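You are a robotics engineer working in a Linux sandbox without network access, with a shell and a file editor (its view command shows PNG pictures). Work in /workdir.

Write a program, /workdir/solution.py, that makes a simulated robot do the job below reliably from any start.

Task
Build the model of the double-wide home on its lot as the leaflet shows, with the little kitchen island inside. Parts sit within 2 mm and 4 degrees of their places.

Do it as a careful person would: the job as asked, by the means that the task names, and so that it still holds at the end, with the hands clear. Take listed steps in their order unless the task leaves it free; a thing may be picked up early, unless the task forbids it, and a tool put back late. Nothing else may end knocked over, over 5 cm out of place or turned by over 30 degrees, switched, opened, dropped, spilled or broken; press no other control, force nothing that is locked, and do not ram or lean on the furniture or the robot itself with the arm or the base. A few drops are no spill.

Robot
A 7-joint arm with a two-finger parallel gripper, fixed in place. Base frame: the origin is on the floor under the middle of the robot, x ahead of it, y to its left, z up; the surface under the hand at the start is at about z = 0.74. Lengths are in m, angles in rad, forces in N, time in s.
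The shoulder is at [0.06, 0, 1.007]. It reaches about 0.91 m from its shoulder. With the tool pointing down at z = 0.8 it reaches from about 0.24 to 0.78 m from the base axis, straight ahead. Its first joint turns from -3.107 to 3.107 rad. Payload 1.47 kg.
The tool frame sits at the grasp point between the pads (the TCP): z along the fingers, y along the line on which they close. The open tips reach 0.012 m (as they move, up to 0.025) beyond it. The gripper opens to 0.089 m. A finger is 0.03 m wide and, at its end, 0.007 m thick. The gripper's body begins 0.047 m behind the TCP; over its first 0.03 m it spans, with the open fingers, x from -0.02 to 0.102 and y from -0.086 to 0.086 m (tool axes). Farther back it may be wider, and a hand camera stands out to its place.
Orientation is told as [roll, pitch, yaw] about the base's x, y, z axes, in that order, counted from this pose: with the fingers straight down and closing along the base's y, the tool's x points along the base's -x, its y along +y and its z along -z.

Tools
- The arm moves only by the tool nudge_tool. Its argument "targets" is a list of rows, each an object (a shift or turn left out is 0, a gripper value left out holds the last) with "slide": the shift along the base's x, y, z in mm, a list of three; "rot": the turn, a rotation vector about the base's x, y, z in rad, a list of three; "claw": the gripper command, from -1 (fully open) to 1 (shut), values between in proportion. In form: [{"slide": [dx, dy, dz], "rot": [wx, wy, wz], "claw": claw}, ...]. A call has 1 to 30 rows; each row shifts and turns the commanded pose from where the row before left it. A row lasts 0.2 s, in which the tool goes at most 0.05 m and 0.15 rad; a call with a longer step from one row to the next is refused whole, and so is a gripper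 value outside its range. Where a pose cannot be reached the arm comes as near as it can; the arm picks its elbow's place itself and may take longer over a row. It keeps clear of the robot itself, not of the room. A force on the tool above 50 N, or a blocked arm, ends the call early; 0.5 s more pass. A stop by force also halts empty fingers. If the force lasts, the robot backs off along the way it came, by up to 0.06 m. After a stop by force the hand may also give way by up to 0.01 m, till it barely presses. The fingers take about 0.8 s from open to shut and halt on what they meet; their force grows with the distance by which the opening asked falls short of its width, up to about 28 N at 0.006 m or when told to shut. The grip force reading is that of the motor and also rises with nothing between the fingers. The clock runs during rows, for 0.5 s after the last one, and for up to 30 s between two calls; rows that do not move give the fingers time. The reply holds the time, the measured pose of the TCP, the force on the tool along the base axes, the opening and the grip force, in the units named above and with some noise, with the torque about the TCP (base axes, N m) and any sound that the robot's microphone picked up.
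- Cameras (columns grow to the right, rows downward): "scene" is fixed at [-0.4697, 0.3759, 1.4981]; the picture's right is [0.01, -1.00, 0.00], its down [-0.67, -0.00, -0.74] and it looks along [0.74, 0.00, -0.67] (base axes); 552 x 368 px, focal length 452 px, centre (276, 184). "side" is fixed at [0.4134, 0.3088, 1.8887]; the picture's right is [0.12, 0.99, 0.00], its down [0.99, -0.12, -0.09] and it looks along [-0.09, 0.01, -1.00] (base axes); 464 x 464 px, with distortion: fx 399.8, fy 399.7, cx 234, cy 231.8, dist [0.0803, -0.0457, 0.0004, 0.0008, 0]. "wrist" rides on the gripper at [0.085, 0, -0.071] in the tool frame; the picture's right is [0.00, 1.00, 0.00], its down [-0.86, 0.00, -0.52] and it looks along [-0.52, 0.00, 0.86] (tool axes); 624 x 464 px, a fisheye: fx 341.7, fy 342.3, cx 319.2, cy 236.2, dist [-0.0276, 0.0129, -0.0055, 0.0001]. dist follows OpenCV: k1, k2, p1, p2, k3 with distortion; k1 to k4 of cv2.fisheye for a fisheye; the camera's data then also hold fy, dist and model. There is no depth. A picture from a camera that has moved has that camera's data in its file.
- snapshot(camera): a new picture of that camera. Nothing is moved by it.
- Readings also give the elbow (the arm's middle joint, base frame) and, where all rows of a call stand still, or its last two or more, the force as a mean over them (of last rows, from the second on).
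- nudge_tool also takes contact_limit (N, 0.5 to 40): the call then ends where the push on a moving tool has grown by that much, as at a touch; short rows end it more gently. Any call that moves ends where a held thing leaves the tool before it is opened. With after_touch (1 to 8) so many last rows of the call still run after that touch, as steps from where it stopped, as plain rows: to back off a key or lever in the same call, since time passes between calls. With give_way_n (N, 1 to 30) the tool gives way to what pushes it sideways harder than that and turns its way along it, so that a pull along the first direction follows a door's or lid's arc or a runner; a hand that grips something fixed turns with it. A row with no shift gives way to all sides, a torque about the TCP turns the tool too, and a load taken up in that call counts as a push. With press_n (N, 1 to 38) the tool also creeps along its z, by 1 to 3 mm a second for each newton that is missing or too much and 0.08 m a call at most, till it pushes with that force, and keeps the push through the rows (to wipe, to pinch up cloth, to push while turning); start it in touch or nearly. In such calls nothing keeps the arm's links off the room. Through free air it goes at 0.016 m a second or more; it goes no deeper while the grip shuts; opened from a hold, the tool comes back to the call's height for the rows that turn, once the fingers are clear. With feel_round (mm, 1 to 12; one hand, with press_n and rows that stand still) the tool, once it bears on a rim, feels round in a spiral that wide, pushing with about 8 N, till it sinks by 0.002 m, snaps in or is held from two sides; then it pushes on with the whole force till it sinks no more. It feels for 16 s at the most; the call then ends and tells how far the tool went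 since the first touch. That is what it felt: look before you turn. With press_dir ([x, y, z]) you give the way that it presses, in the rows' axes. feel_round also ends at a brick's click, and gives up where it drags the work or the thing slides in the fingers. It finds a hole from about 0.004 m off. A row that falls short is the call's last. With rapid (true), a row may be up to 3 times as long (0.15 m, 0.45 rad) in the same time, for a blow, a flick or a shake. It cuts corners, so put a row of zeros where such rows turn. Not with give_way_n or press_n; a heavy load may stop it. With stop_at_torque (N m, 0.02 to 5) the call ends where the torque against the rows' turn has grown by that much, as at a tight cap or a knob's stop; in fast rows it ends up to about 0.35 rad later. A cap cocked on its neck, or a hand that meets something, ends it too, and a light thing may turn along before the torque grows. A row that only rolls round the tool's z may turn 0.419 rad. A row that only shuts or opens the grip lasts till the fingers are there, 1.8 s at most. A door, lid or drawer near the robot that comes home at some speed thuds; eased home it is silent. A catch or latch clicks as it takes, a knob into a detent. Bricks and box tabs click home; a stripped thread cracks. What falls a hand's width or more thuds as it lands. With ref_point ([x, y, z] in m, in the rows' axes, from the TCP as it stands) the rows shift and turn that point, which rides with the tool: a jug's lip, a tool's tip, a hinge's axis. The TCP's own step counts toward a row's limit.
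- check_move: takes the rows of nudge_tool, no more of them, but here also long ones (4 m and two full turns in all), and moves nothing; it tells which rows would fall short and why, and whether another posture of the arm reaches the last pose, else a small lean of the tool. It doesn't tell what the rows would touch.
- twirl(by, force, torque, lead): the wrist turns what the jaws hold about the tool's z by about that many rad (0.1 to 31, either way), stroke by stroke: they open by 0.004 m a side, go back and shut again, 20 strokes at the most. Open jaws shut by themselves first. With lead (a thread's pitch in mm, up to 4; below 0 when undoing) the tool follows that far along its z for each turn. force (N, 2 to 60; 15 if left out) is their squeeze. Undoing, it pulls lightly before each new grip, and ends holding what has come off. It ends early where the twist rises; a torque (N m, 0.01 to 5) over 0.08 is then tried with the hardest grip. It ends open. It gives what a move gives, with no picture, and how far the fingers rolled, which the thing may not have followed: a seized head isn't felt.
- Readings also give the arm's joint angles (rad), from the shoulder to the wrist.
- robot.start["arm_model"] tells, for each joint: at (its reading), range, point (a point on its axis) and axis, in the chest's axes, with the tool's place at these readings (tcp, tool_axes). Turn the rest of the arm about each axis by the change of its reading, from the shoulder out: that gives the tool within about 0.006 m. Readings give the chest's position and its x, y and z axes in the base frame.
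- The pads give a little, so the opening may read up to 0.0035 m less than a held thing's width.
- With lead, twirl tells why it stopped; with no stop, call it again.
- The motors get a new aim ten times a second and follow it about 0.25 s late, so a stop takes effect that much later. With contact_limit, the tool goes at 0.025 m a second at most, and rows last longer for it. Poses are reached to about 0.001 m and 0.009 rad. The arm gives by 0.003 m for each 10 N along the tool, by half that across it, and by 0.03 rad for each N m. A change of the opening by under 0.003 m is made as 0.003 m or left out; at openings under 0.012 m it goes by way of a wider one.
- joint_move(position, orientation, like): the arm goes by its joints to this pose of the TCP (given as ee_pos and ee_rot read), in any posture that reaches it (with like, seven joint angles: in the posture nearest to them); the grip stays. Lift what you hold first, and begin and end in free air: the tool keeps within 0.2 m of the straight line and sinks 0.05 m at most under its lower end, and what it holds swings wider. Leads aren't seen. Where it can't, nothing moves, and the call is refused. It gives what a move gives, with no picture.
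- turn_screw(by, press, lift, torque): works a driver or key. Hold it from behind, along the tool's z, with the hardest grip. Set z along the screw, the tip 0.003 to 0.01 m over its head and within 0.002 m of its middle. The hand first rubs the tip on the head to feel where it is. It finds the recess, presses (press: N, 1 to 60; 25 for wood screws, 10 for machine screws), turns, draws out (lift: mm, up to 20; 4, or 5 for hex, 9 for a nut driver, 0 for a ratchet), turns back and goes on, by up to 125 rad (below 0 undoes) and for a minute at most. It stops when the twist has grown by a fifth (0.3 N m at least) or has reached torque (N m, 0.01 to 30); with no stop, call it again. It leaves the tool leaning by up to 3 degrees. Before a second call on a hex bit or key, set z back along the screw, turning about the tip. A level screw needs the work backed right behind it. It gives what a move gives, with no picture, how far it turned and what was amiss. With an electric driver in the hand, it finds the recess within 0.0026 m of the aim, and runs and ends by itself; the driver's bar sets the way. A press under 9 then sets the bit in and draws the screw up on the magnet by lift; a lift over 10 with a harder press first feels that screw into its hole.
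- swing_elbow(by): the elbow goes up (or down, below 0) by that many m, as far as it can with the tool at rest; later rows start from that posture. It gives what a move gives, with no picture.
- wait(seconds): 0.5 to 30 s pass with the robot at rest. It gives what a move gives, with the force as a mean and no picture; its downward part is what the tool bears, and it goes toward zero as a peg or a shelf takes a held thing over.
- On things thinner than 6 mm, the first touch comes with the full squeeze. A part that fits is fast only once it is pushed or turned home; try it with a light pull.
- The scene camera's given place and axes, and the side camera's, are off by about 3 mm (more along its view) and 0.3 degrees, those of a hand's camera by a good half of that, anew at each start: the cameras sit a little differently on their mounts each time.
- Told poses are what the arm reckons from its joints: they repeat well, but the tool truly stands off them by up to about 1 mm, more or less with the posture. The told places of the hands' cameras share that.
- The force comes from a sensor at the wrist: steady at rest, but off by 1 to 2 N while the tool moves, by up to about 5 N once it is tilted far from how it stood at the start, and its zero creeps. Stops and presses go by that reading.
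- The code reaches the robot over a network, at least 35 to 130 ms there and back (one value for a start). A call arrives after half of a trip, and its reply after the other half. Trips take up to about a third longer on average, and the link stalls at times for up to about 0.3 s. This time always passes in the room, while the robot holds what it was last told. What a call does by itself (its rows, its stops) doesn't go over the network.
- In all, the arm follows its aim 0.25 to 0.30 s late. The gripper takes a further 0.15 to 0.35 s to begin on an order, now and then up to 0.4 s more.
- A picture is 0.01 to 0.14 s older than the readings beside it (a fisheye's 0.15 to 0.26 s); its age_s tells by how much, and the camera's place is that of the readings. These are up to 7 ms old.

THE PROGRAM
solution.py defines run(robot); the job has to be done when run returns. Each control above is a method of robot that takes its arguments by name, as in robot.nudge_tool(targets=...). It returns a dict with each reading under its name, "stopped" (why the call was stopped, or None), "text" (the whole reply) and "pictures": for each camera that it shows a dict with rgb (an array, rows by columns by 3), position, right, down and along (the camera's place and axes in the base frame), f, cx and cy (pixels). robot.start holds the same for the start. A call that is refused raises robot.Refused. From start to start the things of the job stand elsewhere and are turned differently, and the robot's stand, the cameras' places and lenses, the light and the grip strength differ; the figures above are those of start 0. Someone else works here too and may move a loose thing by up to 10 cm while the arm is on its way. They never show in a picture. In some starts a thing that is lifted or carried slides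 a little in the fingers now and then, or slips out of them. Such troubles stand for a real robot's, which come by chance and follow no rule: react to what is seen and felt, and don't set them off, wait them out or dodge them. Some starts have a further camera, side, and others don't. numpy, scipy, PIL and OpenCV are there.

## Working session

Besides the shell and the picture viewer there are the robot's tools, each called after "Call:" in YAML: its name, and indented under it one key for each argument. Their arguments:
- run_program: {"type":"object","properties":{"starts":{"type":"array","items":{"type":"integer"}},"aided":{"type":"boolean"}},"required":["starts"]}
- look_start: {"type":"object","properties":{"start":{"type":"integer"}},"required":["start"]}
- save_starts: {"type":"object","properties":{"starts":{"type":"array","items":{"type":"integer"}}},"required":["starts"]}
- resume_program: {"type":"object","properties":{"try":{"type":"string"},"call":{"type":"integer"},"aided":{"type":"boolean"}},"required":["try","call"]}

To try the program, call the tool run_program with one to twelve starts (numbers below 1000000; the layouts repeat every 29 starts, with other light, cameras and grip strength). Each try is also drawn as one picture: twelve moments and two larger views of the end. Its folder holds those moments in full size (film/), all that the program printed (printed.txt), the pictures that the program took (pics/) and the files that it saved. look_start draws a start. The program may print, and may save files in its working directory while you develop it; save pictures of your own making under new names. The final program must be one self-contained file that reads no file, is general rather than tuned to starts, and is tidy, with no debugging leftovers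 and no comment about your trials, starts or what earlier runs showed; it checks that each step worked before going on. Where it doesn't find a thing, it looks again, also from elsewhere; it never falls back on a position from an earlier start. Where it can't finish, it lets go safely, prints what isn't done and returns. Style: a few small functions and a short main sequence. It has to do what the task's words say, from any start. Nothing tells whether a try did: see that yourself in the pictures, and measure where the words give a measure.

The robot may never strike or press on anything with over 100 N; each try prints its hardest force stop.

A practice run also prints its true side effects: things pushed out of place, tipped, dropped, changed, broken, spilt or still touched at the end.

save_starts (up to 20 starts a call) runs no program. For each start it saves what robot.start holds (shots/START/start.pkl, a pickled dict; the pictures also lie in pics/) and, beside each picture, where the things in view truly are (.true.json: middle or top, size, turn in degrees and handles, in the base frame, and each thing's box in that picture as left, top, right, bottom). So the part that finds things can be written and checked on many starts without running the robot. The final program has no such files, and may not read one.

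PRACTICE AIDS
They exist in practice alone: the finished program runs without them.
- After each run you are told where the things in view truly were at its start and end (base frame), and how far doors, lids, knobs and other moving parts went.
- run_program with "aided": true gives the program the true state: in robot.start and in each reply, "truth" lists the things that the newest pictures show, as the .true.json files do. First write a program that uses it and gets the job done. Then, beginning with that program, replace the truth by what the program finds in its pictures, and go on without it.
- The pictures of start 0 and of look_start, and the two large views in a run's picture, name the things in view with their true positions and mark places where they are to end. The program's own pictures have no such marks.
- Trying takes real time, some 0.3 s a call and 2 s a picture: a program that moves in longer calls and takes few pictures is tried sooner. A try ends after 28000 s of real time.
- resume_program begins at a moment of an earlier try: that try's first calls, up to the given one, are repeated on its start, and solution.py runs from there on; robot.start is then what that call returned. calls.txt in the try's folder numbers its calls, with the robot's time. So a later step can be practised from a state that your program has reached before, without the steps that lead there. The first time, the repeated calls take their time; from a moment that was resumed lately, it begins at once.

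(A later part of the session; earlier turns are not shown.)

```bash
cd /workdir && cat src/00_head.py src/10_geometry.py src/20_kit.py
```

```text
"""Builds the model of the double-wide home on its lot, in the order of the leaflet.

Every part is known by its shape and is found and measured by its edges in the wrist camera's
pictures. Lengths are in mm, and poses are 4x4 matrices in the base frame unless said otherwise.
"""
import heapq
import itertools

import cv2
import numpy as np
from numpy.linalg import inv, norm
from scipy.optimize import least_squares
from scipy.spatial import ConvexHull
from scipy.spatial.transform import Rotation

TABLE = 740.0


class Failed(Exception):
    """A step did not work out."""
# ---------------------------------------------------------------- geometry

def frame(p=(0, 0, 0), R=np.eye(3)):
    T = np.eye(4)
    T[:3, :3], T[:3, 3] = R, p
    return T


def twist(v):
    """The pose given by a shift and a rotation vector."""
    return frame(v[:3], Rotation.from_rotvec(v[3:]).as_matrix())


def untwist(T):
    return np.r_[T[:3, 3], Rotation.from_matrix(T[:3, :3]).as_rotvec()]


def flat(x=0, y=0, z=0, yaw=0):
    return twist([x, y, z, 0, 0, yaw])


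def pitched(angle):
    return twist([0, 0, 0, 0, angle, 0])


def apply(T, P):
    return P @ T[:3, :3].T + T[:3, 3]


def unit(v):
    return v / (norm(v, axis=-1, keepdims=True) + 1e-12)


def heading(T):
    return np.arctan2(T[1, 0], T[0, 0])


def box(x0, x1, y0, y1, z0, z1):
    return np.array(list(itertools.product((x0, x1), (y0, y1), (z0, z1))), float)


def block(x, y, z0, z1):
    return box(-x, x, -y, y, z0, z1)


def bar(x0, x1, *section):
    """A bar along x with the given (y, z) cross-section."""
    return np.array([(x, y, z) for x in (x0, x1) for y, z in section], float)


def ring(x, y, z, r, n=20):
    a = np.arange(n) * 2 * np.pi / n
    return np.stack([x + r * np.cos(a), y + r * np.sin(a), np.full(n, z)], 1)


def lathe(x, y, *profile):
    """An upright round body with the given (z, radius) profile."""
    return np.vstack([ring(x, y, z, r) for z, r in profile])


def outline(z, *corners):
    return np.array([(x, y, z) for x, y in corners], float)


def stripe(x0, x1, y, z):
    return np.linspace((x0, y, z), (x1, y, z), 7)


class Solid:
    """The convex body round some corners."""

    def __init__(self, corners):
        hull = ConvexHull(corners)
        faces = hull.equations
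        self.planes = faces[np.unique(faces.round(4) + 0.0, axis=0, return_index=True)[1]]
        self.low, self.high, self.middle = corners.min(0), corners.max(0), corners.mean(0)
        self.radius = norm(corners - self.middle, axis=1).max()
        self.edges = [(corners[tri[k - 1]], corners[tri[k - 2]], faces[f, :3], faces[beside[k], :3])
                      for f, (tri, beside) in enumerate(zip(hull.simplices, hull.neighbors)) for k in range(3)
                      if beside[k] > f and faces[f, :3] @ faces[beside[k], :3] < 0.9995]

    def distance(self, P):
        """How far the points are outside, at least."""
        by_planes = (P @ self.planes[:, :3].T + self.planes[:, 3]).max(-1)
        by_box = norm(P - P.clip(self.low, self.high), axis=-1)
        return np.where(by_box > 0, np.maximum(by_planes, by_box), by_planes)

    def hides(self, P, eye, shrink):
        """Which of the lines from the points to the eye pass through the body."""
        hidden = norm(np.cross(unit(P - eye), self.middle - eye), axis=1) < self.radius - shrink
        start = P[hidden] @ self.planes[:, :3].T + self.planes[:, 3] + shrink
        rate = (eye - P[hidden]) @ self.planes[:, :3].T + 1e-9
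        cross = -start / rate
        hidden[hidden] = np.where(rate < 0, cross, 0).max(1, initial=0) < np.where(rate > 0, cross, 1).min(1, initial=1)
        return hidden


class Shape:
    """Convex solids, outlines drawn on them and stripes of known tint, with sample points along all edges.

    A sighting of it counts from the score sure on.
    """

    def __init__(self, solids, outlines=(), paint=(), step=2.0, sure=0.48):
        self.solids, self.paint, self.sure = [Solid(corners) for corners in solids], paint, sure
        self.corners = np.vstack(solids)
        self.low, self.high = self.corners.min(0), self.corners.max(0)
        edges = [edge for solid in self.solids for edge in solid.edges]
        for line in outlines:
            normal = unit(np.cross(line, np.roll(line, -1, 0)).sum(0))
            edges += [(p, q, normal, normal) for p, q in zip(line, np.roll(line, -1, 0))]
        rows, run = [], 0.0
        for p, q, a, b in edges:
            n, run = divmod(run + norm(q - p) / step, 1)
            rows += [(p + (q - p) * (k + 0.5) / n, unit(q - p), a, b) for k in range(int(n))]
        P, D, a, b = np.moveaxis(np.array(rows), 1, 0)
        cos = (a * b).sum(1, keepdims=True)
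        sides = unit(a - cos * b) - b / 2, unit(b - cos * a) - a / 2, unit(a + b)
        filled = sum(self.distance(P + 0.2 * side) < 0 for side in sides)
        real = (cos[:, 0] > 0.9999) | (filled == 0) | (filled == 2)
        self.points, self.along, self.faces = P[real], D[real], np.stack([a, b])[:, real]
        self.round = ((cos > 0.9) & (cos < 0.9999))[real, 0]
        self.hollow = (filled == 2)[real] & ~self.round

    def distance(self, P):
        return np.min([solid.distance(P) for solid in self.solids], 0)

    def hides(self, P, eye, shrink=0.15):
        return np.any([solid.hides(P, eye, shrink) for solid in self.solids], 0)

    def seen_from(self, eye):
        """Which edge points show from there. Round surfaces show only their outline."""
        a, b = (unit(eye - self.points) * self.faces).sum(-1)
        seen = np.where(self.round, a * b < 0, (np.maximum(a, b) > 0.05) | self.hollow)
        seen[seen] = ~self.hides(self.points[seen], eye)
        return seen


class Thing:
    """Something with a shape and, once it is found, a pose. It looks the same when it is turned by turn."""

    def __init__(self, name, shape, pose=None, turn=2 * np.pi):
        self.name, self.shape, self.pose, self.turn = name, shape, pose, turn


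def obstacle(pose, *solids):
    return Thing('obstacle', Shape(solids, step=500), pose)


def clearance(centres, radii, things):
    """How far each set of balls keeps from the things, up to 30."""
    radii = np.broadcast_to(radii, centres.shape[:-1])
    gap = np.full(radii.shape, 30.0)
    for thing in things:
        P = apply(inv(thing.pose), centres)
        near = np.maximum(thing.shape.low - P, P - thing.shape.high).max(-1) < radii + gap
        if near.any():
            gap[near] = np.minimum(gap[near], thing.shape.distance(P[near]) - radii[near])
    return gap.min(-1)


def overlap(a, b):
    return min(clearance(apply(one.pose, one.shape.points), 0, [other]) for one, other in ((a, b), (b, a))) < -1
# ---------------------------------------------------------------- the kit
# A part's frame has its origin in the middle of its underside and x along its length.
# A tint is the logarithm of red / green, blue / green and brightness, against the lot's concrete.

CONCRETE, GRASS, BLACK, SLATE = (0, 0, 0), (-0.3, -0.46, -0.5), (0, 0.07, -1), (-0.02, 0.1, -0.7)
GREY, CREAM, SAND, BRICK = (-0.03, 0.03, 0.1), (0.02, -0.05, 0.05), (0.06, -0.15, 0.2), (0.58, -0.12, -0.5)
PINE, TEAL, LEAF = (-0.29, -0.09, -0.8), (-0.19, 0.03, -0.6), (-0.5, -0.58, -1)
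RED, OAK, TAUPE = (0.8, 0.02, -0.55), (0.14, -0.14, -0.3), (0.14, -0.1, -0.45)


def peg(x, y, z0, z1, r):
    return lathe(x, y, (z0, r), (z1 - 0.45 * r, r), (z1, 0.55 * r))


def lot_shape():
    pegs = [peg(x, y, 11, 30, 2.9) for x in (-70, 70) for y in (12.25, 67.5)] + [peg(-106, -65.6, 11, 19.5, 2.9)]
    pegs += [peg(x + side * apart, y, 11, 19.2, 2.0) for side in (-1, 1)
             for x, apart, y in ((30, 12, -36.6), (30, 9, -64.1), (-45.3, 13, -85.75))]
    concrete = outline(11.75, (103.2, 97.8), (-103.2, 97.8), (-103.2, -19), (-1.85, -19), (-1.85, -59.7), (14, -59.7),
                       (14, -106.7), (46, -106.7), (46, -59.7), (61.85, -59.7), (61.85, -19), (103.2, -19))
    driveway = outline(11.75, (111, -106.7), (141, -106.7), (141, 59), (111, 59))
    paint = [(GRASS, stripe(-135, -15, -40, 11.3)), (GRASS, outline(11.3, *itertools.product((70, 85, 100), (-40, -90))))]
    return Shape([block(144.3, 106.7, 0, 11.2)] + pegs, [concrete, driveway], paint, step=3)


def leaflet_shape():
    def on_board(*spots):
        return np.array([(x, 0.1673 * z - 47.2, z) for x, z in spots])
    paint = [(CONCRETE, on_board(*itertools.product((x,), range(10, 100, 20)))) for x in (-205, 50, 190)]
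    board = bar(-210, 210, (-47, 0), (-46, 0), (3.2, 300), (4.2, 300))
    return Shape([board], [on_board((78, 14), (170, 14), (170, 81), (78, 81))], paint, step=5)


def chassis_shape():
    rails = [box(-98, 98, 18 * side, 23 * side, 0, 12) for side in (-1, 1)]
    bars = [box(x0, x1, -18, 18, 0, 12) for x0, x1 in ((-98, -94), (-78, -62), (-6, 6), (62, 78), (94, 98))]
    paint = [(BLACK, stripe(-90, 90, y, 12)) for y in (-20.5, 20.5)]
    paint += [(BLACK, outline(12, *itertools.product((-70, 0, 70), (-10, 10))))]
    return Shape(rails + bars, [ring(x, 0, 12, 3.35) for x in (-70, 70)], paint, sure=0.44)


def section_shape(tint, doorway, fittings):
    """The doorway, from one x to another, is in the marriage wall at +y."""
    walls = [box(-100, 100, -27.4, -24.4, 5, 40), box(-100, doorway[0], 24.4, 27.4, 5, 40),
             box(doorway[1], 100, 24.4, 27.4, 5, 40)]
    walls += [box(x0, x1, -24.4, 24.4, 5, top) for x0, x1, top in ((-100, -97, 40), (-2, 2, 33), (97, 100, 40))]
    paint = [(tint, stripe(*doorway, y, 40) * [side, 1, 1]) for side, y in ((1, -25.9), (-1, -25.9), (-1, 25.9))]
    return Shape([block(100, 27.4, 0, 5)] + walls + fittings, [ring(x, 0, 5, 3.35) for x in (-70, 70)], paint)


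def roof_shape(tint, x, y, top, outlines=()):
    """The high edge is at +y, and the cooler or chimney measures 2x by 2y."""
    plug = np.vstack([block(96.5, 24, 3.3, 6), block(94.3, 21.8, 0, 0)])
    slope = bar(-101, 101, (-31, 6), (-31, 9.8), (21.5, 22.8), (21.5, 6))
    gables = [bar(101 * side, 104 * side, (-31, 6), (-31, 9.8), (27.5, 24.2), (27.5, 6)) for side in (-1, 1)]
    solids = [plug, slope, box(-101, 101, 21.5, 27.5, 6, 8), box(-x, x, -6 - y, y - 6, 12, top)] + gables
    paint = [(SLATE, stripe(20, 90, -5, 16.3)), (SLATE, stripe(-90, -20, -5, 16.3))]
    return Shape(solids, outlines, paint + [(tint, outline(top, *itertools.product((-5.3, 5.3), (-11, -6, -1))))])


def ridge_shape():
    keel = bar(-100.3, 100.3, (-5.6, 14.3), (5.6, 14.3), (-5.6, 3), (5.6, 3), (-3.4, 0), (3.4, 0))
    cap = bar(-100.3, 100.3, (-9, 14.3), (9, 14.3), (-9, 22), (9, 22), (-3, 24.4), (3, 24.4))
    paint = [(PINE, stripe(x0, x1, 0, 24.5)) for x0, x1 in ((-97, -85), (-70, 70), (85, 97))]
    return Shape([keel, cap], paint=paint)


def island_shape():
    solids = [block(16.9, 5.9, 0, 12), block(17.9, 6.3, 12, 12.8)]
    return Shape(solids, paint=[(TAUPE, stripe(-14, 14, 0, 12.8))], step=1, sure=0.54)


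def stairway_shape():
    steps = [box(-15, 15, y0, y1, 0, top) for y0, y1, top in ((0.1, 11.9, 12), (-5.9, 0.1, 8), (-11.9, -5.9, 4))]
    paint = [(GREY, stripe(-4, 4, 5, 12)), (GREY, stripe(-12, 12, -9, 4))]
    return Shape(steps, [ring(x, 5.1, 12, 2.5) for x in (-9, 9)], paint, step=1.5)


def porch_shape():
    holes = [(x, y) for x in (-24, 24) for y in (-12, 12)] + [(-12, 0), (12, 0)]
    paint = [(OAK, stripe(-18, 18, y, 16)) for y in (-13, 13)]
    return Shape([block(28.9, 19.95, 0, 16)], [ring(x, y, 16, 2.4) for x, y in holes], paint, step=1.5)


def canopy_shape():
    posts = [lathe(x, y, (0, 1.25), (1, 2.1), (47.5, 2.1)) for x in (-24, 24) for y in (-12, 12)]
    paint = [(TEAL, stripe(-22, 22, y, 56)) for y in (-9, 9)]
    return Shape([block(27.7, 15.25, 47.5, 56)] + posts, paint=paint, step=1.5, sure=0.42)


def sign_shape():
    label = np.array([(-20.2, -2.8, 10.3), (20.2, -2.8, 10.3), (20.2, -2.8, 27.4), (-20.2, -2.8, 27.4)])
    solids = [block(21, 7, 0, 8.5), block(21, 2.8, 8.5, 36)]
    return Shape(solids, [label, label * [-1, -1, 1]], [(RED, stripe(-18, 18, 0, 36))], step=1.5)


def tree_shape():
    crown = lathe(0, 0, (23.3, 15.8), (26, 17.8), (49, 17.8), (65, 11.8), (76, 0.8))
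    solids = [lathe(0, 0, (0, 16), (10, 14.7)), lathe(0, 0, (10, 4.5), (23.3, 4.5)), crown]
    return Shape(solids, paint=[(LEAF, ring(0, 0, 66, 10.9, 10))], sure=0.35)


class Part(Thing):
    """A part of the kit, which has its seat (x, y, z, yaw) on its holder.

    Each hold is a place (x, y, z) between the pads, the heading of the line on which they close and the width there.
    The part is aimed at its seat from the height hover, after it has come down aside of it in the lot's y.
    """

    def __init__(self, name, shape, holder, seat, holds, hover, aside=0.0, turn=2 * np.pi):
        super().__init__(name, shape, None, turn)
        self.holder, self.seat, self.holds, self.hover, self.aside = holder, flat(*seat), holds, hover, aside

    def seats(self):
        return [self.holder.pose @ self.seat @ flat(yaw=yaw) for yaw in np.arange(0, 6.28, self.turn)]


def kit(lot):
    """The parts in the order of the leaflet's steps."""
    half, chassis = np.pi, chassis_shape()
    crossbar, partition = [((0, 0, 8), 0, 12)], [((0, 0, 27), 0, 4)]
    grey = Part('grey section', section_shape(GREY, (12, 75), [box(4, 60, -24.4, -15.4, 5, 17.1)]),
                lot, (0, 67.5, 24, half), partition, 11)
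    cream = Part('cream section', section_shape(CREAM, (-75, -12), [peg(x, 0, 5, 10, 1.8) for x in (-50, -30)]),
                 lot, (0, 12.25, 24), partition, 11, -4)
    flue = outline(36, (-4, -10), (4, -10), (4, -2), (-4, -2))
    porch = Part('porch', porch_shape(), lot, (30, -36.6, 12), [((0, 0, 9), 0, 57.8), ((0, 0, 9), half / 2, 40)], 12, -6, half)
    return [
        Part('back chassis', chassis, lot, (0, 67.5, 12), crossbar, 23, turn=half),
        Part('front chassis', chassis, lot, (0, 12.25, 12), crossbar, 23, turn=half),
        grey,
        cream,
        Part('island', island_shape(), cream, (-40, 0, 5), [((0, 0, 8), 0, 35.5), ((0, 0, 8), half / 2, 12.4)], 39, turn=half),
        Part('chimney roof', roof_shape(BRICK, 7, 7, 36, [flue]), grey, (0, 0, 34), [((0, -6, 29), 0, 14)], 11),
        Part('cooler roof', roof_shape(SAND, 9, 8, 31), cream, (0, 0, 34), [((0, -6, 27), 0, 18)], 11, -4),
        Part('ridge cap', ridge_shape(), lot, (0, 39.9, 66.3), [((x, 0, 20), half / 2, 18) for x in (-22, 22)], 21, turn=half),
        porch,
        Part('stairway', stairway_shape(), lot, (30, -69.2, 12), [((0, 2, 7), 0, 30)], 12, -4),
        Part('canopy', canopy_shape(), porch, (0, 0, 10), [((0, 0, 52), 0, 55.4), ((0, 0, 52), half / 2, 30.6)], 11, -4, half),
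        Part('sign', sign_shape(), lot, (-45.3, -85.75, 12), [((0, 0, 24), 0, 42), ((0, 0, 28), half / 2, 5.6)], 12, turn=half),
        Part('tree', tree_shape(), lot, (-106, -65.6, 12), [((0, 0, 38), k * half / 6, 35.6) for k in range(6)], 13, turn=half / 6),
    ]
```

```bash
cd /workdir && cat src/30_vision.py
```

```text
# ---------------------------------------------------------------- seeing

class Picture:
    """A picture of the wrist camera, with the hand that stood in it."""

    def __init__(self, shot, tool, opening, correction, white):
        axes = Rotation.from_matrix(np.stack([shot['right'], shot['down'], shot['along']], 1))
        self.told = frame(1000 * np.array(shot['position']), axes.as_matrix())
        self.pose, self.tool, self.hand = self.told @ correction, tool, hand_shape(opening)
        self.image, self.white = shot['rgb'].astype(np.float32), white
        self.centre, self.focal = np.array([shot['cx'], shot['cy']]), np.array([shot['f'], shot['fy']])
        self.lens = np.r_[shot['dist'][::-1], 1]
        rows = cv2.blur(self.image, (1, 3))
        self.grain = 1 + 1.5 * np.median(norm(rows[:, 1:] - rows[:, :-1], axis=2))

    def project(self, P, pose=None):
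        x, y, z = np.moveaxis(apply(inv(self.pose if pose is None else pose), P), -1, 0)
        r = np.hypot(x, y) + 1e-9
        angle = np.minimum(np.arctan2(r, z), 1.5)
        return self.centre + self.focal * np.stack([x, y], -1) * (angle * np.polyval(self.lens, angle ** 2) / r)[..., None]

    def sample(self, uv):
        spots = uv.astype(np.float32).reshape(len(uv), -1, 2)
        return cv2.remap(self.image, spots, None, cv2.INTER_CUBIC, borderMode=cv2.BORDER_REPLICATE).reshape(*uv.shape[:-1], 3)

    def likeness(self, colours, tint):
        """How well colours of this picture agree with a tint, from 0 to 1."""
        r, g, b = np.moveaxis(np.log(np.maximum(colours, 1) / self.white), -1, 0)
        noise = 0.6 * self.grain / (self.white.mean() * np.exp(tint[2]))
        spread = [0.06 + noise + 0.25 * abs(tint[0]), 0.06 + noise + 0.25 * abs(tint[1]), 0.55]
        return np.exp(-0.5 * (((np.stack([r - g, b - g, (r + g + b) / 3], -1) - tint) / spread) ** 2).sum(-1))

    def paint(self, thing, others):
        """For each of the thing's tinted stripes, the summed likeness of the spots that show, and their number."""
        sums = []
        for tint, spots in thing.shape.paint:
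            P = apply(thing.pose, spots)
            seen = self.shows(P, [other for other in others if other is not thing] + [thing])
            colours = self.sample(self.project(P)[:, None] + ring(0, 0, 0, 0.8, 6)[:, :2]).mean(1)
            sums.append((self.likeness(colours, tint)[seen].sum(), seen.sum()))
        return np.array(sums)

    def shows(self, P, things=()):
        """Which points lie in the picture, hidden neither by the hand nor by the things."""
        uv, eye = self.project(P), self.pose[:3, 3]
        seen = ((uv > 6) & (uv < np.array(self.image.shape[1::-1]) - 7)).all(1) & (norm((uv - self.centre) / self.focal, axis=1) < 1.02)
        for solid in self.hand:
            seen[seen] = ~solid.hides(apply(inv(self.tool), P[seen]), apply(inv(self.tool), eye), -2.5)
        for thing in things:
            seen[seen] = ~thing.shape.hides(apply(inv(thing.pose), P[seen]), apply(inv(thing.pose), eye))
        return seen

    def edges(self, things, others):
        """The points of the things' edges that show, and the edges' directions there."""
        found = []
        for thing in things:
            seen = thing.shape.seen_from(apply(inv(thing.pose), self.pose[:3, 3]))
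            P, D = apply(thing.pose, thing.shape.points[seen]), thing.shape.along[seen] @ thing.pose[:3, :3].T
            seen = self.shows(P, [other for other in (*things, *others) if other is not thing])
            found.append((P[seen], D[seen]))
        return [np.vstack(column) for column in zip(*found)]

    def across(self, P, D):
        """Where edge points fall in the picture, and the directions across the edges."""
        uv = self.project(P)
        return uv, unit(self.project(P + 0.1 * D) - uv)[:, ::-1] * [1, -1]

    def profiles(self, uv, normal, reach):
        """At every half pixel across edges, up to reach: the change of colour, and how clearly it is an edge's."""
        offsets = np.arange(-2 * reach - 1, 2 * reach + 2) / 2
        beside = normal[:, None, None, ::-1] * [1, -1] * np.array([-1.5, 0, 1.5])[:, None]
        colours = self.sample(uv[:, None, None] + offsets[:, None, None] * normal[:, None, None] + beside)
        slopes = norm((colours[:, 2:] - colours[:, :-2]).mean(2), axis=2)
        askew = norm(colours[:, 1:-1, 2] - colours[:, 1:-1, 0], axis=2)
        peaks = slopes >= cv2.dilate(slopes, np.ones((1, 3), np.uint8))
        return slopes, peaks * slopes ** 4 / (slopes ** 4 + (self.grain ** 2 + 0.5 * askew ** 2) ** 2)

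    def leverage(self, P, uv, normal, pivot):
        """By how many pixels edge points cross their edges per unit twist of the pivot."""
        moved = [self.project(apply(pivot @ twist(1e-4 * axis) @ inv(pivot), P)) for axis in np.eye(6)]
        return 1e4 * ((np.array(moved) - uv) * normal).sum(2).T

    def support(self, things, others):
        """The share of the things' visible edge points that the picture bears out, and their number."""
        P, D = self.edges(things, others)
        if not len(P):
            return 0.0, 0
        crests = self.profiles(*self.across(P, D), 1)[1]
        return (crests * [0.5, 1, 1, 1, 0.5]).max(1).sum() / (len(P) + 5), len(P)

    def guess(self, P, D, slack, pivot):
        """Of many twists within the slack, the one that puts most edge points on edges of the picture."""
        uv, normal = self.across(P, D)
        levers, reach = self.leverage(P, uv, normal, pivot), 40
        crests = self.profiles(uv, normal, reach)[1]
        pixels = np.sqrt(((levers * slack) ** 2).sum(1).mean())
        random, best = np.random.default_rng(0), np.zeros((1, 6))
        for spread in (1, 0.3, 0.1):
            tries = np.vstack([best, random.choice(best, 1500) + spread * slack * random.normal(size=(1500, 6))])
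            soft = cv2.GaussianBlur(crests, (0, 1), max(1.2, 0.4 * pixels * spread))
            at = (2 * (tries @ levers.T + reach)).round().astype(int).clip(0, 4 * reach)
            scores = soft[np.arange(len(P)), at].mean(1) * np.exp(-0.005 * ((tries / slack) ** 2).sum(1))
            best = tries[np.argsort(-scores)[:25]]
        return best[0]

    def refinement(self, P, D, slack, pivot, offset):
        """The twist that draws edge points to the nearest edges, for a pivot that is off its prior by offset."""
        uv, normal = self.across(P, D)
        (slopes, crests), rows = self.profiles(uv, normal, 2), np.arange(len(P))
        crests = crests[:, 1:-1] * np.exp(-np.arange(-3, 4) ** 2 / 8)
        k = crests.argmax(1)
        a, b, c = (slopes[rows, k + j] for j in range(3))
        off = (k - 3) / 2 + np.clip((a - c) / np.minimum(a - 2 * b + c, -1e-6), -1, 1) / 4
        levers = self.leverage(P, uv, normal, pivot)
        weighted = levers.T * crests[rows, k] / (1 + 4 * off ** 2)
        return np.linalg.solve(weighted @ levers + np.diag(slack ** -2), weighted @ off - offset / slack ** 2)

    def fit(self, things, slack, others, pivot=None):
        """Moves the things as one till their edges lie on those of the picture, and returns their support.

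        The slack tells how far they may be off, as a twist of the pivot.
        """
        start = pivot = things[0].pose if pivot is None else pivot
        for step in range(5):
            P, D = self.edges(things, others)
            if len(P) < 10:
                return 0.0, len(P)
            if step == 0:
                every = len(P) // 300 + 1
                change = self.guess(P[::every], D[::every], np.array(slack), pivot)
            else:
                change = self.refinement(P, D, np.array(slack), pivot, untwist(inv(start) @ pivot))
            for thing in things:
                thing.pose = pivot @ twist(change) @ inv(pivot) @ thing.pose
            pivot = pivot @ twist(change)
        return self.support(things, others)


class PlanView:
    """A picture as seen from straight above, in which shapes are looked for by their level edges and their paint."""

    CELLS, BORDER = 260, 100

    def __init__(self, picture, known):
        self.picture, self.known, self.levels, self.maps = picture, known, {}, {}
        eye, axis = picture.pose[:3, 3], picture.pose[:3, 2]
        self.cell = (eye[2] - TABLE) / 100
        ticks = (np.arange(self.CELLS) - self.CELLS / 2) * self.cell
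        self.grid = np.stack(np.meshgrid(ticks, ticks, indexing='ij'), -1) + eye[:2] + axis[:2] * (eye[2] - TABLE)

    def level(self, z):
        """The picture laid onto this height, three pixels to a cell, and which cells show."""
        if z not in self.levels:
            P = np.dstack([self.grid, np.full(self.grid.shape[:2], TABLE + z)])
            image = self.picture.sample(cv2.resize(self.picture.project(P), None, fx=3, fy=3))
            self.levels[z] = image, self.picture.shows(P.reshape(-1, 3), self.known).reshape(P.shape[:2])
        return self.levels[z]

    def evidence(self, z, tint=None):
        """Maps of how well each cell at this height shows the tint, or else an edge in each of eight directions."""
        key = 4 * round(z / 4), tint
        if key not in self.maps:
            image, seen = self.level(key[0])
            if tint:
                maps = [self.picture.likeness(cv2.blur(image, (2, 2)), tint).astype(np.float32)]
            else:
                gy, gx = (cv2.Sobel(image, cv2.CV_32F, *order, scale=1 / 8) for order in ((1, 0), (0, 1)))
                xx, yy, xy = (np.einsum('ijk,ijk->ij', a, b) for a, b in ((gx, gx), (gy, gy), (gx, gy)))
                scale = 1 / (xx + yy + self.picture.grain ** 2 / 2)
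                maps = [np.maximum(((yy - xx) * cos - 2 * xy * sin) * scale, 0) ** 2
                        for cos, sin in ring(0, 0, 0, 1, 8)[:, :2].tolist()]
            maps = [cv2.blur(cv2.dilate(one, np.ones((3, 3), np.uint8)), (3, 3))[1::3, 1::3] for one in maps]
            self.maps[key] = [np.pad(np.where(seen, 100 * one, 20).astype(np.int16), self.BORDER) for one in maps]
        return self.maps[key]

    def gather(self, maps, P):
        """For each cell, the mean of the maps at these offsets from it."""
        total = np.zeros((self.CELLS, self.CELLS), np.int16)
        for one, (i, j) in zip(maps, (P[:, :2] / self.cell).round().astype(int) + self.BORDER):
            total += one[i:i + self.CELLS, j:j + self.CELLS]
        return total * np.float32(0.01 / len(P))

    def candidates(self, shape, rest, turn):
        """Scores and places (x, y, yaw up to turn) at which a shape may rest on the table in this way."""
        above = shape.seen_from(apply(inv(rest), np.array([0, 0, 1e4]))) & ~shape.hollow
        P, D = apply(rest, shape.points[above]), shape.along[above] @ rest[:3, :3].T
        keep = np.random.default_rng(0).permutation(np.flatnonzero((abs(D[:, 2]) < 0.3) & (P[:, 2] < 100)))[:70]
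        P, directions = P[keep], np.arctan2(D[keep, 1], D[keep, 0])
        edges = [self.evidence(z) for z in P[:, 2]]
        spots = [(tint, spot) for tint, stripe in shape.paint for spot in apply(rest, stripe)]
        paints, Q = [self.evidence(spot[2], tint)[0] for tint, spot in spots], np.array([spot for _, spot in spots])
        peaks = []
        for yaw in np.arange(0, turn, min(1.3 * self.cell / norm(P[:, :2], axis=1).max(), 0.15)):
            turned = [maps[round((direction + yaw) * 8 / np.pi) % 8] for maps, direction in zip(edges, directions)]
            score = (0.05 + self.gather(turned, apply(flat(yaw=yaw), P))) * self.gather(paints, apply(flat(yaw=yaw), Q))
            tops = (score >= cv2.dilate(score, np.ones((9, 9), np.uint8))) & (score > max(0.06, 0.4 * score.max()))
            peaks += [(score[i, j], *self.grid[i, j], yaw) for i, j in np.argwhere(tops)]
        return peaks


def distinct(peaks, shape, turn, count):
    """The best few of the candidates that are not the same one over again."""
    chosen, length = [], shape.high[0]
    for _, x, y, yaw in sorted(peaks, reverse=True):
        same = [np.hypot(x - u, y - v) < 8 + 0.2 * length and abs((yaw - w + turn / 2) % turn - turn / 2) * length < 12
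                for u, v, w in chosen]
        if not any(same):
            chosen.append((x, y, yaw))
        if len(chosen) == count:
            break
    return chosen


def on_table(thing, shift):
    """The slack of a thing that lies within about shift of its pose, and the level pivot that it refers to."""
    length = thing.shape.high[0]
    return (shift * (1 + length / 80), shift, 0.7, 0.003, 0.003, shift / length), flat(*thing.pose[:3, 3], heading(thing.pose))


def judge(thing, pictures, others):
    """Fits the thing to the picture that shows most of it, and scores it by its edges and paint in several."""
    counts = [len(picture.edges([thing], others)[0]) / norm(picture.pose[:3, 3] - thing.pose[:3, 3]) for picture in pictures]
    edges, paint = np.array([0, 0.06 * len(thing.shape.points)]), np.array([0.3, 1])
    for rank, k in enumerate(np.argsort(counts)[::-1][:3]):
        probe = Thing(thing.name, thing.shape, thing.pose) if rank else thing
        slack, pivot = on_table(probe, 1 if rank else 3.5)
        support, count = pictures[k].fit([probe], slack, others, pivot)
        edges, paint = edges + (support * count, count), paint + pictures[k].paint(probe, others)
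    return edges[0] / edges[1] * (paint[:, 0] / paint[:, 1]).min() ** 0.4


def identify(things, pictures, known, allowed):
    """Gives a pose to those of the things that the pictures show, the clearest sightings first."""
    kinds = {thing.shape: thing for thing in things}
    peaks = {shape: [] for shape in kinds}
    for picture in pictures:
        view = PlanView(picture, known)
        for shape, thing in kinds.items():
            peaks[shape] += [peak for peak in view.candidates(shape, np.eye(4), thing.turn) if allowed(np.array(peak[1:3]))]
    sightings = []
    for shape, thing in kinds.items():
        for x, y, yaw in distinct(peaks[shape], shape, thing.turn, 8 + 24 // len(kinds)):
            seen = Thing(thing.name, shape, flat(x, y, TABLE, yaw))
            sightings.append((judge(seen, pictures, known), seen))
    known = list(known)
    for score, seen in sorted(sightings, key=lambda sighting: -sighting[0]):
        wanted = [thing for thing in things if thing.shape is seen.shape and thing not in known]
        if wanted and score > seen.shape.sure and not any(overlap(seen, other) for other in known):
            wanted[0].pose = seen.pose
            known.append(wanted[0])
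    return sightings


def calibrate(lot, pictures, others):
    """How the camera truly sits on the hand, from pictures of the lot taken from several sides."""
    sightings = []
    for picture in pictures:
        seen = Thing(lot.name, lot.shape, lot.pose)
        if picture.fit([seen], (3, 3, 3, 0.01, 0.01, 0.02), others)[0] > 0.5:
            P = picture.edges([seen], others)[0][::10]
            sightings.append((picture, apply(inv(seen.pose), P), picture.project(P)))

    def errors(v):
        pose = lot.pose @ flat(v[0], v[1], TABLE - lot.pose[2, 3], v[2])
        pixels = [picture.project(apply(pose, P), picture.told @ twist(v[3:])) - uv for picture, P, uv in sightings]
        return np.r_[np.ravel(np.vstack(pixels or [0])) / 4, v / [20, 20, 0.1, 2, 2, 2, 0.004, 0.004, 0.004]]

    v = least_squares(errors, np.zeros(9), x_scale='jac').x
    lot.pose = lot.pose @ flat(v[0], v[1], TABLE - lot.pose[2, 3], v[2])
    return twist(v[3:])
```

```bash
cd /workdir && cat src/40_arm.py src/50_plan.py; cat dev/s_survey.py dev/t16.py dev/data.py dev/build.py
```

```text
# ---------------------------------------------------------------- the arm

SHOULDER = np.array([60.0, 0.0, 1007.0])
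LINKS = [(0, 0, 0), (-90, 0, 0), (90, 0, 293), (90, 52.5, 0), (90, 77.5, 342.5), (90, 0, 0), (-90, 76, 247)]
JOINT_LOW = np.array([-3.0, -1.98, -3.0, 0.0, -3.0, -1.6, -3.0])
JOINT_HIGH = np.array([3.0, 2.0, 3.0, 3.1, 3.0, 3.05, 3.0])
DOWN = np.diag([-1.0, 1.0, -1.0, 1.0])
WIDEST = 88.8
MAST = np.array([-100.0, 170.0])
STAND = obstacle(np.eye(4), lathe(*MAST, (TABLE, 62), (1700, 62)), lathe(*SHOULDER[:2], (TABLE, 75), (1060, 75)))


def about(axis, angle):
    """Rotation matrices about x (0) or z (2), for one angle or many."""
    c, s = np.cos(angle), np.sin(angle)
    o, l = 0 * c, 0 * c + 1
    rows = [l, o, o, o, c, -s, o, s, c] if axis == 0 else [c, -s, o, s, c, o, o, o, l]
    return np.stack(rows, -1).reshape(*np.shape(angle), 3, 3)


def link_frames(q):
    """Origin and axes of each link, the tool last, for one posture or many."""
    p, R, frames = SHOULDER, np.eye(3), []
    for i, (turn, a, d) in enumerate(LINKS):
        p = p + R[..., 0] * a
        R = R @ about(0, np.radians(turn)) @ about(2, np.pi - q[..., i] if i == 3 else q[..., i])
        p = p + R[..., 2] * d
        frames.append((p, R))
    return frames


def tool_at(q):
    return frame(*link_frames(q)[6])


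def postures(tool):
    """Joint angles that give this tool pose, in closed form for many angles of the last joint."""
    q7 = np.tile(np.linspace(-2.99, 2.99, 300), 2)
    square = about(0, np.pi / 2)
    R6 = tool[:3, :3] @ about(2, -q7) @ square
    v = np.einsum('nji,nj->ni', R6, SHOULDER - tool[:3, 3] + 247 * tool[:3, 2] + 76 * R6[:, :, 0])
    upper, fore = np.hypot(52.5, 293), np.hypot(77.5, 342.5)
    with np.errstate(invalid='ignore'):
        q4 = np.arccos((upper ** 2 + fore ** 2 - (v * v).sum(1)) / (2 * upper * fore))
        q4 -= np.arctan2(52.5, 293) + np.arctan2(77.5, 342.5)
        v5 = (about(2, -q4) @ [-52.5, -293, 0] - [77.5, -342.5, 0]) @ square
        q6 = np.arcsin(v5[:, 2] / np.hypot(v[:, 0], v[:, 1]))
    q6 = np.r_[q6[:300], np.pi - q6[300:]] - np.arctan2(v[:, 1], v[:, 0])
    R56 = square @ about(2, q6)
    u = np.einsum('nij,nj->ni', R56, v)
    q5 = np.arctan2(v5[:, 1], v5[:, 0]) - np.arctan2(u[:, 1], u[:, 0])
    R3 = R6 @ np.swapaxes(square @ about(2, q4) @ square @ about(2, q5) @ R56, 1, 2)
    q1, q3 = np.arctan2(R3[:, 1, 2], R3[:, 0, 2]), np.arctan2(R3[:, 2, 1], -R3[:, 2, 0])
    q2 = np.arccos(np.clip(R3[:, 2, 2], -1, 1))
    q = np.vstack([np.stack([q1 + k * np.pi, q2 * (1 - 2 * k), q3 + k * np.pi, np.pi - q4, q5, q6, q7], 1) for k in (0, 1)])
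    q = (q + np.pi) % (2 * np.pi) - np.pi
    return q[((q > JOINT_LOW) & (q < JOINT_HIGH)).all(1)]


def awkwardness(q):
    """Zero for an arm that lies in one upright plane, with its joints far from their ends and its elbow off the mast."""
    from_mast = norm(link_frames(q)[3][0][..., :2] - MAST, axis=-1)
    return (abs(q[..., 2]) + 0.4 * abs(q[..., 4]) + 2 * np.maximum(abs(q[..., [4, 6]]) - [1.4, 2.85], 0).sum(-1)
            + 3 * np.maximum(abs(q[..., 3] - 1.65) - 1.25, 0) + 0.03 * np.maximum(175 - from_mast, 0))


def tip(opening):
    """How far the finger tips reach beyond the tool frame."""
    return np.sqrt(55 ** 2 - (opening / 2 - 9) ** 2) - 29.9


def hand_balls(opening):
    """Balls (x, y, z, radius) in the tool frame that fill the fingers, the gripper and the camera."""
    half, end = opening / 2, tip(opening)
    finger = [(x, half + r, end - up, r) for up, r in ((3, 3.5), (9, 4.4), (17, 5.2), (26, 6.2), (36, 7.2))
              for x in np.linspace(r - 15.5, 15.5 - r, 5)]
    finger += [(x, half + 12, end - 48, 12) for x in (-7, 7)] + [(0, half + 17, end - 66, 19), (0, half + 37, end - 66, 14)]
    pairs = [(x, side * y, z, r) for x, y, z, r in finger + [(0, 24, -102, 34), (0, 12, -135, 40)] for side in (-1, 1)]
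    middle = [(88, 0, -76, 20), (55, 0, -92, 16), (-44, 0, -108, 28), (0, 0, -180, 45), (0, 0, -240, 55)]
    return np.array(pairs + middle)


def hand_shape(opening):
    """What may hide things from the wrist camera, in the tool frame."""
    y, z = opening / 2, tip(opening)
    solids = [box(-38, 38, -52, 52, -150, -62)]
    for side in (1, -1):
        solids.append(bar(-16, 16, (y, z), (y + 8, z), (y, z - 42), (y + 20, z - 42)) * [1, side, 1])
        solids.append(bar(-19, 19, (y + 2, z - 36), (y + 20, z - 36), (y + 36, z - 58), (y + 30, z - 72),
                          (10, -90), (10, -70)) * [1, side, 1])
    return [Solid(corners) for corners in solids]


def arm_balls(q, in_tool):
    """The balls of the hand and the forearm in the base frame, for many postures."""
    frames = link_frames(q)
    (elbow, _), (wrist, _), (p, R) = frames[3], frames[5], frames[6]
    hand = p[:, None] + in_tool[:, :3] @ np.swapaxes(R, 1, 2)
    forearm = elbow[:, None] + (wrist - elbow)[:, None] * np.linspace(0, 1, 6)[:, None]
    return np.concatenate([hand, forearm], 1), np.r_[in_tool[:, 3], [75] * 6]


def room(q, in_tool, obstacles):
    """How far the arm, with these balls at its tool, keeps from the obstacles and the robot's stand in each posture."""
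    return clearance(*arm_balls(np.atleast_2d(q), in_tool), [STAND, *obstacles])


def posture(tool, like=None):
    """The handiest posture for a tool pose, or the one nearest to like; None if there is none."""
    q = postures(tool)
    cost = awkwardness(q) if like is None else awkwardness(q) + 2 * np.maximum(abs(q - like).max(1, initial=0) - 0.7, 0)
    return q[cost.argmin()] if len(q) and cost.min() < 1.3 else None


def between(a, b, step):
    """Postures from a to b such that no part of the arm goes much more than step from one to the next."""
    n = int(abs(b - a) @ [600, 600, 400, 400, 250, 250, 130] / step) + 2
    return a + (b - a) * np.linspace(0, 1, n)[:, None]


def route(start, goal, in_tool, obstacles):
    """The lowest chain of postures from start to goal whose straight links keep clear, or None."""
    stops = [start, goal]
    for q in (start, goal):
        tool = tool_at(q)
        inward = unit(np.r_[SHOULDER[:2] - tool[:2, 3], 0])
        for up, back in itertools.product((0, 30, 70, 140, 260), (0, 70, 150, 250)):
            stops.append(posture(frame(inward * back + [0, 0, up]) @ tool, q) if up or back else None)
    stops = np.array([q for q in stops if q is not None])
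    places, gaps = link_frames(stops)[6][0], room(stops, in_tool, obstacles)
    margin = min(12, *(gaps[:2] - 1))
    queue, done = [(0.0, 0.0, [0])], set()
    while queue:
        _, cost, path = heapq.heappop(queue)
        here = path[-1]
        if here in done or len(path) > 1 and room(between(*stops[path[-2:]], 12), in_tool, obstacles).min() < margin:
            continue
        if here == 1:
            return stops[path]
        done.add(here)
        for k in np.flatnonzero(gaps > margin):
            more = cost + 40 + norm(places[k] - places[here]) + 2 * abs(places[k, 2] - places[here, 2])
            heapq.heappush(queue, (more + norm(places[k] - places[1]), more, path + [k]))
    return None


class Arm:
    """The robot's controls in mm and poses, with the latest readings."""

    def __init__(self, robot):
        self.robot = robot
        self.note(robot.start)

    def note(self, reply):
        turn = Rotation.from_euler('xyz', reply['ee_rot']).as_matrix()
        self.tool = frame(1000 * np.array(reply['ee_pos']), turn) @ DOWN
        self.q = np.array(reply['joint angles'])
        self.opening = 1000 * reply['opening']
        self.stopped = reply.get('stopped')

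    def swing(self, q):
        """Goes by the joints to this posture."""
        tool = tool_at(q)
        angles = Rotation.from_matrix((tool @ DOWN)[:3, :3]).as_euler('xyz')
        self.note(self.robot.joint_move(position=(tool[:3, 3] / 1000).tolist(), orientation=angles.tolist(), like=q.tolist()))

    def slide(self, goal, step=25.0, **limits):
        """Goes straight to this tool pose, by rows of at most step."""
        shift = goal[:3, 3] - self.tool[:3, 3]
        turn = Rotation.from_matrix(goal[:3, :3] @ self.tool[:3, :3].T).as_rotvec()
        n = int(np.clip(np.ceil(max(norm(shift) / step, norm(turn) / 0.1)), 1, 30))
        self.note(self.robot.nudge_tool(targets=[{'slide': (shift / n).tolist(), 'rot': (turn / n).tolist()}] * n, **limits))

    def rise(self, height, step=25.0, **limits):
        self.slide(flat(z=height) @ self.tool, step, **limits)

    def grip(self, opening):
        self.note(self.robot.nudge_tool(targets=[{'claw': float(np.clip(1 - 2 * opening / WIDEST, -1, 1))}]))

    def picture(self):
        return self.robot.snapshot(camera='wrist')['pictures']['wrist']
# ---------------------------------------------------------------- choosing a grip

SPARE = 10.0
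CRUISE = 100.0
GROUND = obstacle(flat(z=TABLE), block(2000, 2000, -100, 0))


def hand_round(width):
    """The balls of the hand from open round something of this width till nearly shut on it."""
    return np.vstack([hand_balls(width + SPARE), hand_balls(width + 5)[:54 * 2:2], hand_balls(width + 5)[1:54 * 2:2]])


def placed(tools, balls):
    """The centres of the tool's balls for many poses of it."""
    return tools[:, None, :3, 3] + balls[:, :3] @ np.swapaxes(tools[:, :3, :3], 1, 2)


def aloft(tool, balls):
    """The tool raised till all its balls are at cruising height."""
    return flat(z=TABLE + CRUISE - (apply(tool, balls[:, :3])[:, 2] - balls[:, 3]).min()) @ tool


def load_balls(part, grip):
    """Balls on a part's edges, in the frame of the tool that holds it."""
    P = apply(inv(grip), part.shape.points[::len(part.shape.points) // 80])
    return np.c_[P, np.full(len(P), 2.0)]


def grips(part):
    """The ways to hold a part where it lies: tool poses in its frame, widths and costs."""
    found = []
    for centre, yaw, width in part.holds:
        ways = itertools.product((0, np.pi), np.arange(-18, 18) * np.pi / 18, (0, -4, 4, -9, 9), range(-2, 11, 2))
        flip, pitch, shift, depth = np.array(list(ways)).T
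        tools = np.tile(DOWN, (len(flip), 1, 1))
        tools[:, :3, :3] = Rotation.from_euler('yz', np.c_[pitch, flip + yaw + np.pi / 2]).as_matrix() @ DOWN[:3, :3]
        tools[:, :3, 3] = centre + tools[:, :3, 0] * shift[:, None] + tools[:, :3, 2] * (depth - tip(width))[:, None]
        keep = (part.pose @ tools)[:, 2, 2] < -0.6
        tools, shift, balls = tools[keep], shift[keep], hand_round(width)
        pad = np.array(list(itertools.product(range(-12, 13, 3), (width / 2 - 1.2, 1.2 - width / 2), tip(width) - np.arange(1, 28, 2))))
        area = 3 * (part.shape.distance(placed(tools, pad)) < 0).sum(1)
        gap = clearance(placed(tools, balls), balls[:, 3], [Thing(part.name, part.shape, np.eye(4))])
        keep = (area > 25) & (gap > 1.2)
        cost = abs(shift) / 12 - np.log(area.clip(25, 250) / 250) / 2 + (2.2 - gap).clip(0) + (width < 6) / 2
        found.append((tools[keep], np.full(keep.sum(), width), cost[keep]))
    return [np.concatenate(column) for column in zip(*found)]


def difficulty(tools, widths, things):
    """The cost of bringing the hand down to each of these poses among the things; infinite where it does not fit."""
    cost = 2.5 * np.arccos(np.clip(-tools[:, 2, 2], -1, 1))
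    cost[cost > 2.4] = np.inf
    for width in set(widths):
        balls, gap = hand_round(width), np.full(len(tools), 30.0)
        for height in (0, 12, 30, 60, 100):
            todo = (widths == width) & (gap > 1.5) & np.isfinite(cost)
            centres = placed(tools[todo], balls) + [0, 0, height]
            gap[todo] = np.minimum(gap[todo], clearance(centres, balls[:, 3] * 1.15, things))
        cost += np.where(gap > 1.5, 1.2 / gap.clip(1.5), np.inf)
    return cost


def strain(tool, balls, things):
    """How awkward the arm is at this pose and above it; infinite if it does not get there."""
    low = posture(tool)
    high = None if low is None else posture(aloft(tool, balls), low)
    if high is None or room([low, high], balls[-1:], things).min() < 5:
        return np.inf
    return max(awkwardness(low), awkwardness(high))


def plan(part, goals, things, shunned=()):
    """The best grip, as (cost, tool pose in the part's frame, width, goal), to take the part to one of the goals."""
    tools, widths, costs = grips(part)
    things = [GROUND] + [thing for thing in things if thing is not part]
    costs = costs + difficulty(part.pose @ tools, widths, things)
    for tool in shunned:
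        costs += 1.5 * (norm(tools[:, :3, :3] - tool[:3, :3], axis=(1, 2)) < 0.3)
    keep = np.isfinite(costs)
    tools, widths, costs = tools[keep], widths[keep], costs[keep]
    totals = np.array([costs + difficulty(goal @ tools, widths, things) for goal in goals])
    best, strains = (np.inf, None, None, None), {}
    for g, k in zip(*np.unravel_index(np.argsort(totals, axis=None), totals.shape)):
        if totals[g, k] >= best[0]:
            break
        cost, balls = totals[g, k], np.vstack([load_balls(part, tools[k]), hand_balls(widths[k])])
        for place, pose in ((-1, part.pose), (g, goals[g])):
            key = place, tools[k, :3, :3].round(2).tobytes()
            if key not in strains and cost < best[0]:
                strains[key] = strain(pose @ tools[k], balls, things)
            cost += strains.get(key, np.inf)
        if cost < best[0]:
            best = cost, tools[k], widths[k], goals[g]
    return best
import pickle,time
CAMERA=frame([85,0,-70.3],Rotation.from_matrix(np.array([[0,1,0],[-.8557,0,-.5175],[-.5175,0,.8557]]).T).as_matrix())
def view(target,distance,yaw,lean=0.):
    return flat(*target,yaw)@pitched(-lean)@flat(z=distance)@DOWN@flat(yaw=np.pi/2)@inv(CAMERA)
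def run(robot):
    a=Arm(robot); log=[]; T={}
    def snap(tag):
        r=robot.snapshot(camera='wrist'); log.append(dict(tag=tag,cam=r['pictures']['wrist'],tool=a.tool,opening=a.opening,q=a.q,truth=r.get('truth'))); pickle.dump(log,open('log.pkl','wb'))
        for t in r['truth']: T[t['name']]=t
    def tp(t): return flat(t['centre'][0]*1000,t['centre'][1]*1000,TABLE,np.radians(t['yaw']))
    def go(tool,obs):
        q=posture(tool)
        if q is None: print('no q'); return False
        if room(q,hand_balls(a.opening),obs)[0]<10: print('blocked'); return False
        r=route(a.q,q,hand_balls(a.opening),obs)
        if r is None: print('no route'); return False
        for u,v in zip(r,r[1:]):
            n=int(abs(v-u).max()/2)+1
            for k in range(n): a.swing(u+(v-u)*(k+1)/n)
        if a.stopped: print(a.stopped)
        return True
    for t in robot.start['truth']: T[t['name']]=t
    unknown=[Thing('',Shape([block(2000,2000,0,310)],step=1000),flat(z=TABLE))]
    if a.tool[2,3]<1100: a.rise(1100-a.tool[2,3])
    az=.4; go(view([60+350*np.cos(az),350*np.sin(az),TABLE],470,az+np.pi,.15),unknown); snap('high')
    lot=tp(T['model lot']); W=lot if lot[:2,1]@lot[:2,3]>0 else lot@flat(yaw=np.pi); h=heading(W)
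    obs=[Thing('',Shape([block(2000,2000,0,100)],step=1000),flat(z=TABLE)),Thing('',Shape([block(215,50,0,305),box(-2000,2000,110,500,0,1000)],step=1000),tp(T['model leaflet']))]
    for yaw,lean in((-1.57,.5),(0.,.3),(3.14,.3),(-1.57,0)):
        if go(view(apply(W,np.array([0,0,0.])),270,h+yaw+np.pi*(1 if abs(lean-.5)<.01 else 0),lean),obs): snap('calib')
    for x,y in((-250,40),(-440,60),(250,40),(410,60)):
        p=apply(W,np.array([x,y,0.]))
        if go(view(p,290,h-np.pi/2),obs): snap('survey')
from data import *
from tr import truth
for s in map(int,sys.argv[1:]):
    T=[t for t in truth(s) if t['name'] in SHAPES]; by=lambda n:[tp(t) for t in T if t['name']==n]
    lot=Thing('lot',SHAPES['model lot'],by('model lot')[0]); L=by('model leaflet')[0]
    fixed=[obstacle(L,bar(-210,210,(-47,0),(47,0),(3,300),(8,300)),box(-2000,2000,95,500,0,1000))]
    parts=kit(lot); line=[]; t0=time.time()
    for p in parts:
        c=by(NAME.get(p.name,p.name)); p.pose=c[-1 if p.name=='front chassis' else 0] if c else None
    for p in parts:
        if p.pose is None: p.pose=p.seats()[0]; line.append('?'); continue
        c,g,w,goal=plan(p,p.seats(),[lot]+fixed+[u for u in parts if u.pose is not None])
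        r=norm(p.pose[:2,3]-SHOULDER[:2])
        if g is None: line.append(f'{p.name[:6]}:NONE(r{r:.0f})'); goal=p.seats()[0]
        else:
            W=inv(lot.pose)@goal@g; line.append(f'{p.name[:6]}:{c:.1f}'+'RBLF'[int(round(heading(W)/np.pi*2))%4]+(f'{np.degrees(np.arcsin(W[2,0])):+.0f}' if abs(W[2,0])>.01 else ''))
        p.pose=goal
    print(s,f'{time.time()-t0:.0f}s',*line,flush=True)
import sys,pickle,time; sys.path.insert(0,'/workdir/dev')
from core import *
import cam as C
np.set_printoptions(precision=2,suppress=True,linewidth=170)
NAME={'back chassis':'model chassis','front chassis':'model chassis','grey section':'grey model section','cream section':'cream model section','island':'model island','porch':'model porch','stairway':'model stairway','canopy':'porch canopy','sign':'yard sign','tree':'model tree','lot':'model lot','leaflet':'model leaflet'}
SHAPES={'model lot':lot_shape(),'model leaflet':leaflet_shape(),**{NAME.get(p.name,p.name):p.shape for p in kit(None)}}
def tp(t):
    T=flat(t['centre'][0]*1000,t['centre'][1]*1000,t['foot_top_z'][0]*1000,np.radians(t['yaw']))
    return T@flat(y=2) if 'roof' in t['name'] else T
def load(s,run='010'):
    L=pickle.load(open(f'/workdir/runs/{run}_start{s}/log.pkl','rb'))
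    pics=[Picture(l['cam'],l['tool'],l['opening'],np.eye(4),np.ones(3)) for l in L]
    T={}
    for l in L:
        for t in l['truth']:
            if t['name'] in SHAPES: T[(t['name'],tuple(t['centre']) if t['name']=='model chassis' else 0)]=Thing(t['name'],SHAPES[t['name']],tp(t))
    p=pics[1]; lot=T['model lot',0]; white=np.median(p.sample(p.project(apply(lot.pose,stripe(-90,90,40,12)))),0)
    for p in pics: p.white=white
    return pics,list(T.values())
def overlay(pic,things,others=(),k=2,col=(0,0,255)):
    im=cv2.resize(C.bright(pic.image[...,::-1],.7),None,fx=k,fy=k,interpolation=cv2.INTER_CUBIC)
    if things:
      P,D=pic.edges(things,others)
      for u in (pic.project(P)+.5)*k-.5: cv2.circle(im,tuple(u.round().astype(int)),0 if k<2 else 1,col,-1)
    return im
def err(a,b,sym=1):
    v=untwist(inv(a)@b); per=2*np.pi/sym if sym else 1e-9
    return np.r_[v[:3],np.degrees((heading(inv(a)@b)+per/2)%per-per/2)]
SYM={'model chassis':2,'model island':2,'ridge cap':2,'model porch':2,'porch canopy':2,'yard sign':2,'model tree':0}

def truths(s,k,run='010'):
    L=pickle.load(open(f'/workdir/runs/{run}_start{s}/log.pkl','rb'))
    return [Thing(t['name'],SHAPES[t['name']],tp(t)) for t in L[k]['truth'] if t['name'] in SHAPES]
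def close(run,name,X=np.zeros(6)):
    out=[]
    for l in pickle.load(open(f'/workdir/runs/{run}/log.pkl','rb')):
        if not l['tag'].startswith(name) or 'under' in l['tag']: continue
        if 'read' in l:
            r=l['read']; tool=frame(1000*np.array(r['ee_pos']),Rotation.from_euler('xyz',r['ee_rot']).as_matrix())@DOWN; op=r['opening']*1000
        else: tool,op=l['tool'],l['opening']
        p=Picture(l['cam'],tool,op,twist(X),np.array([95.,90,85])); T=[Thing(t['name'],SHAPES[t['name']],tp(t)) for t in l['truth'] if t['name'] in SHAPES]
        me=[t for t in T if t.name==name]
        if me: out.append((p,min(me,key=lambda t:norm(t.pose[:3,3]-tool[:3,3])),T,l['tag']))
    return out
def graded(p,things,others,k=3,size=(400,400),c=None):
    im=cv2.resize(C.bright(p.image[...,::-1],.6),None,fx=k,fy=k,interpolation=cv2.INTER_CUBIC)
    P,D=p.edges(things,others)
    if len(P):
        uv,n=p.across(P,D); g=(p.profiles(uv,n,1)[1]*[.5,1,1,1,.5]).max(1)
        for u,w in zip((uv+.5)*k-.5,g): cv2.circle(im,tuple(u.round().astype(int)),1,(0,int(255*w),int(255*(1-w))),-1)
        if c is None: c=(uv.min(0)+uv.max(0))/2
    if size is None: return im
    if c is None: c=p.centre
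    return cv2.getRectSubPix(im,size,tuple(map(float,c*k)))
import glob,sys
src='\n\n'.join(open(f).read() for f in sorted(glob.glob('/workdir/src/*.py')))
open('/workdir/dev/core.py','w').write(src)
if len(sys.argv)>1:
    open('/workdir/solution.py','w').write(src+('' if sys.argv[1]=='final' else '\n\n'+open('/workdir/dev/'+sys.argv[1]).read()))
```

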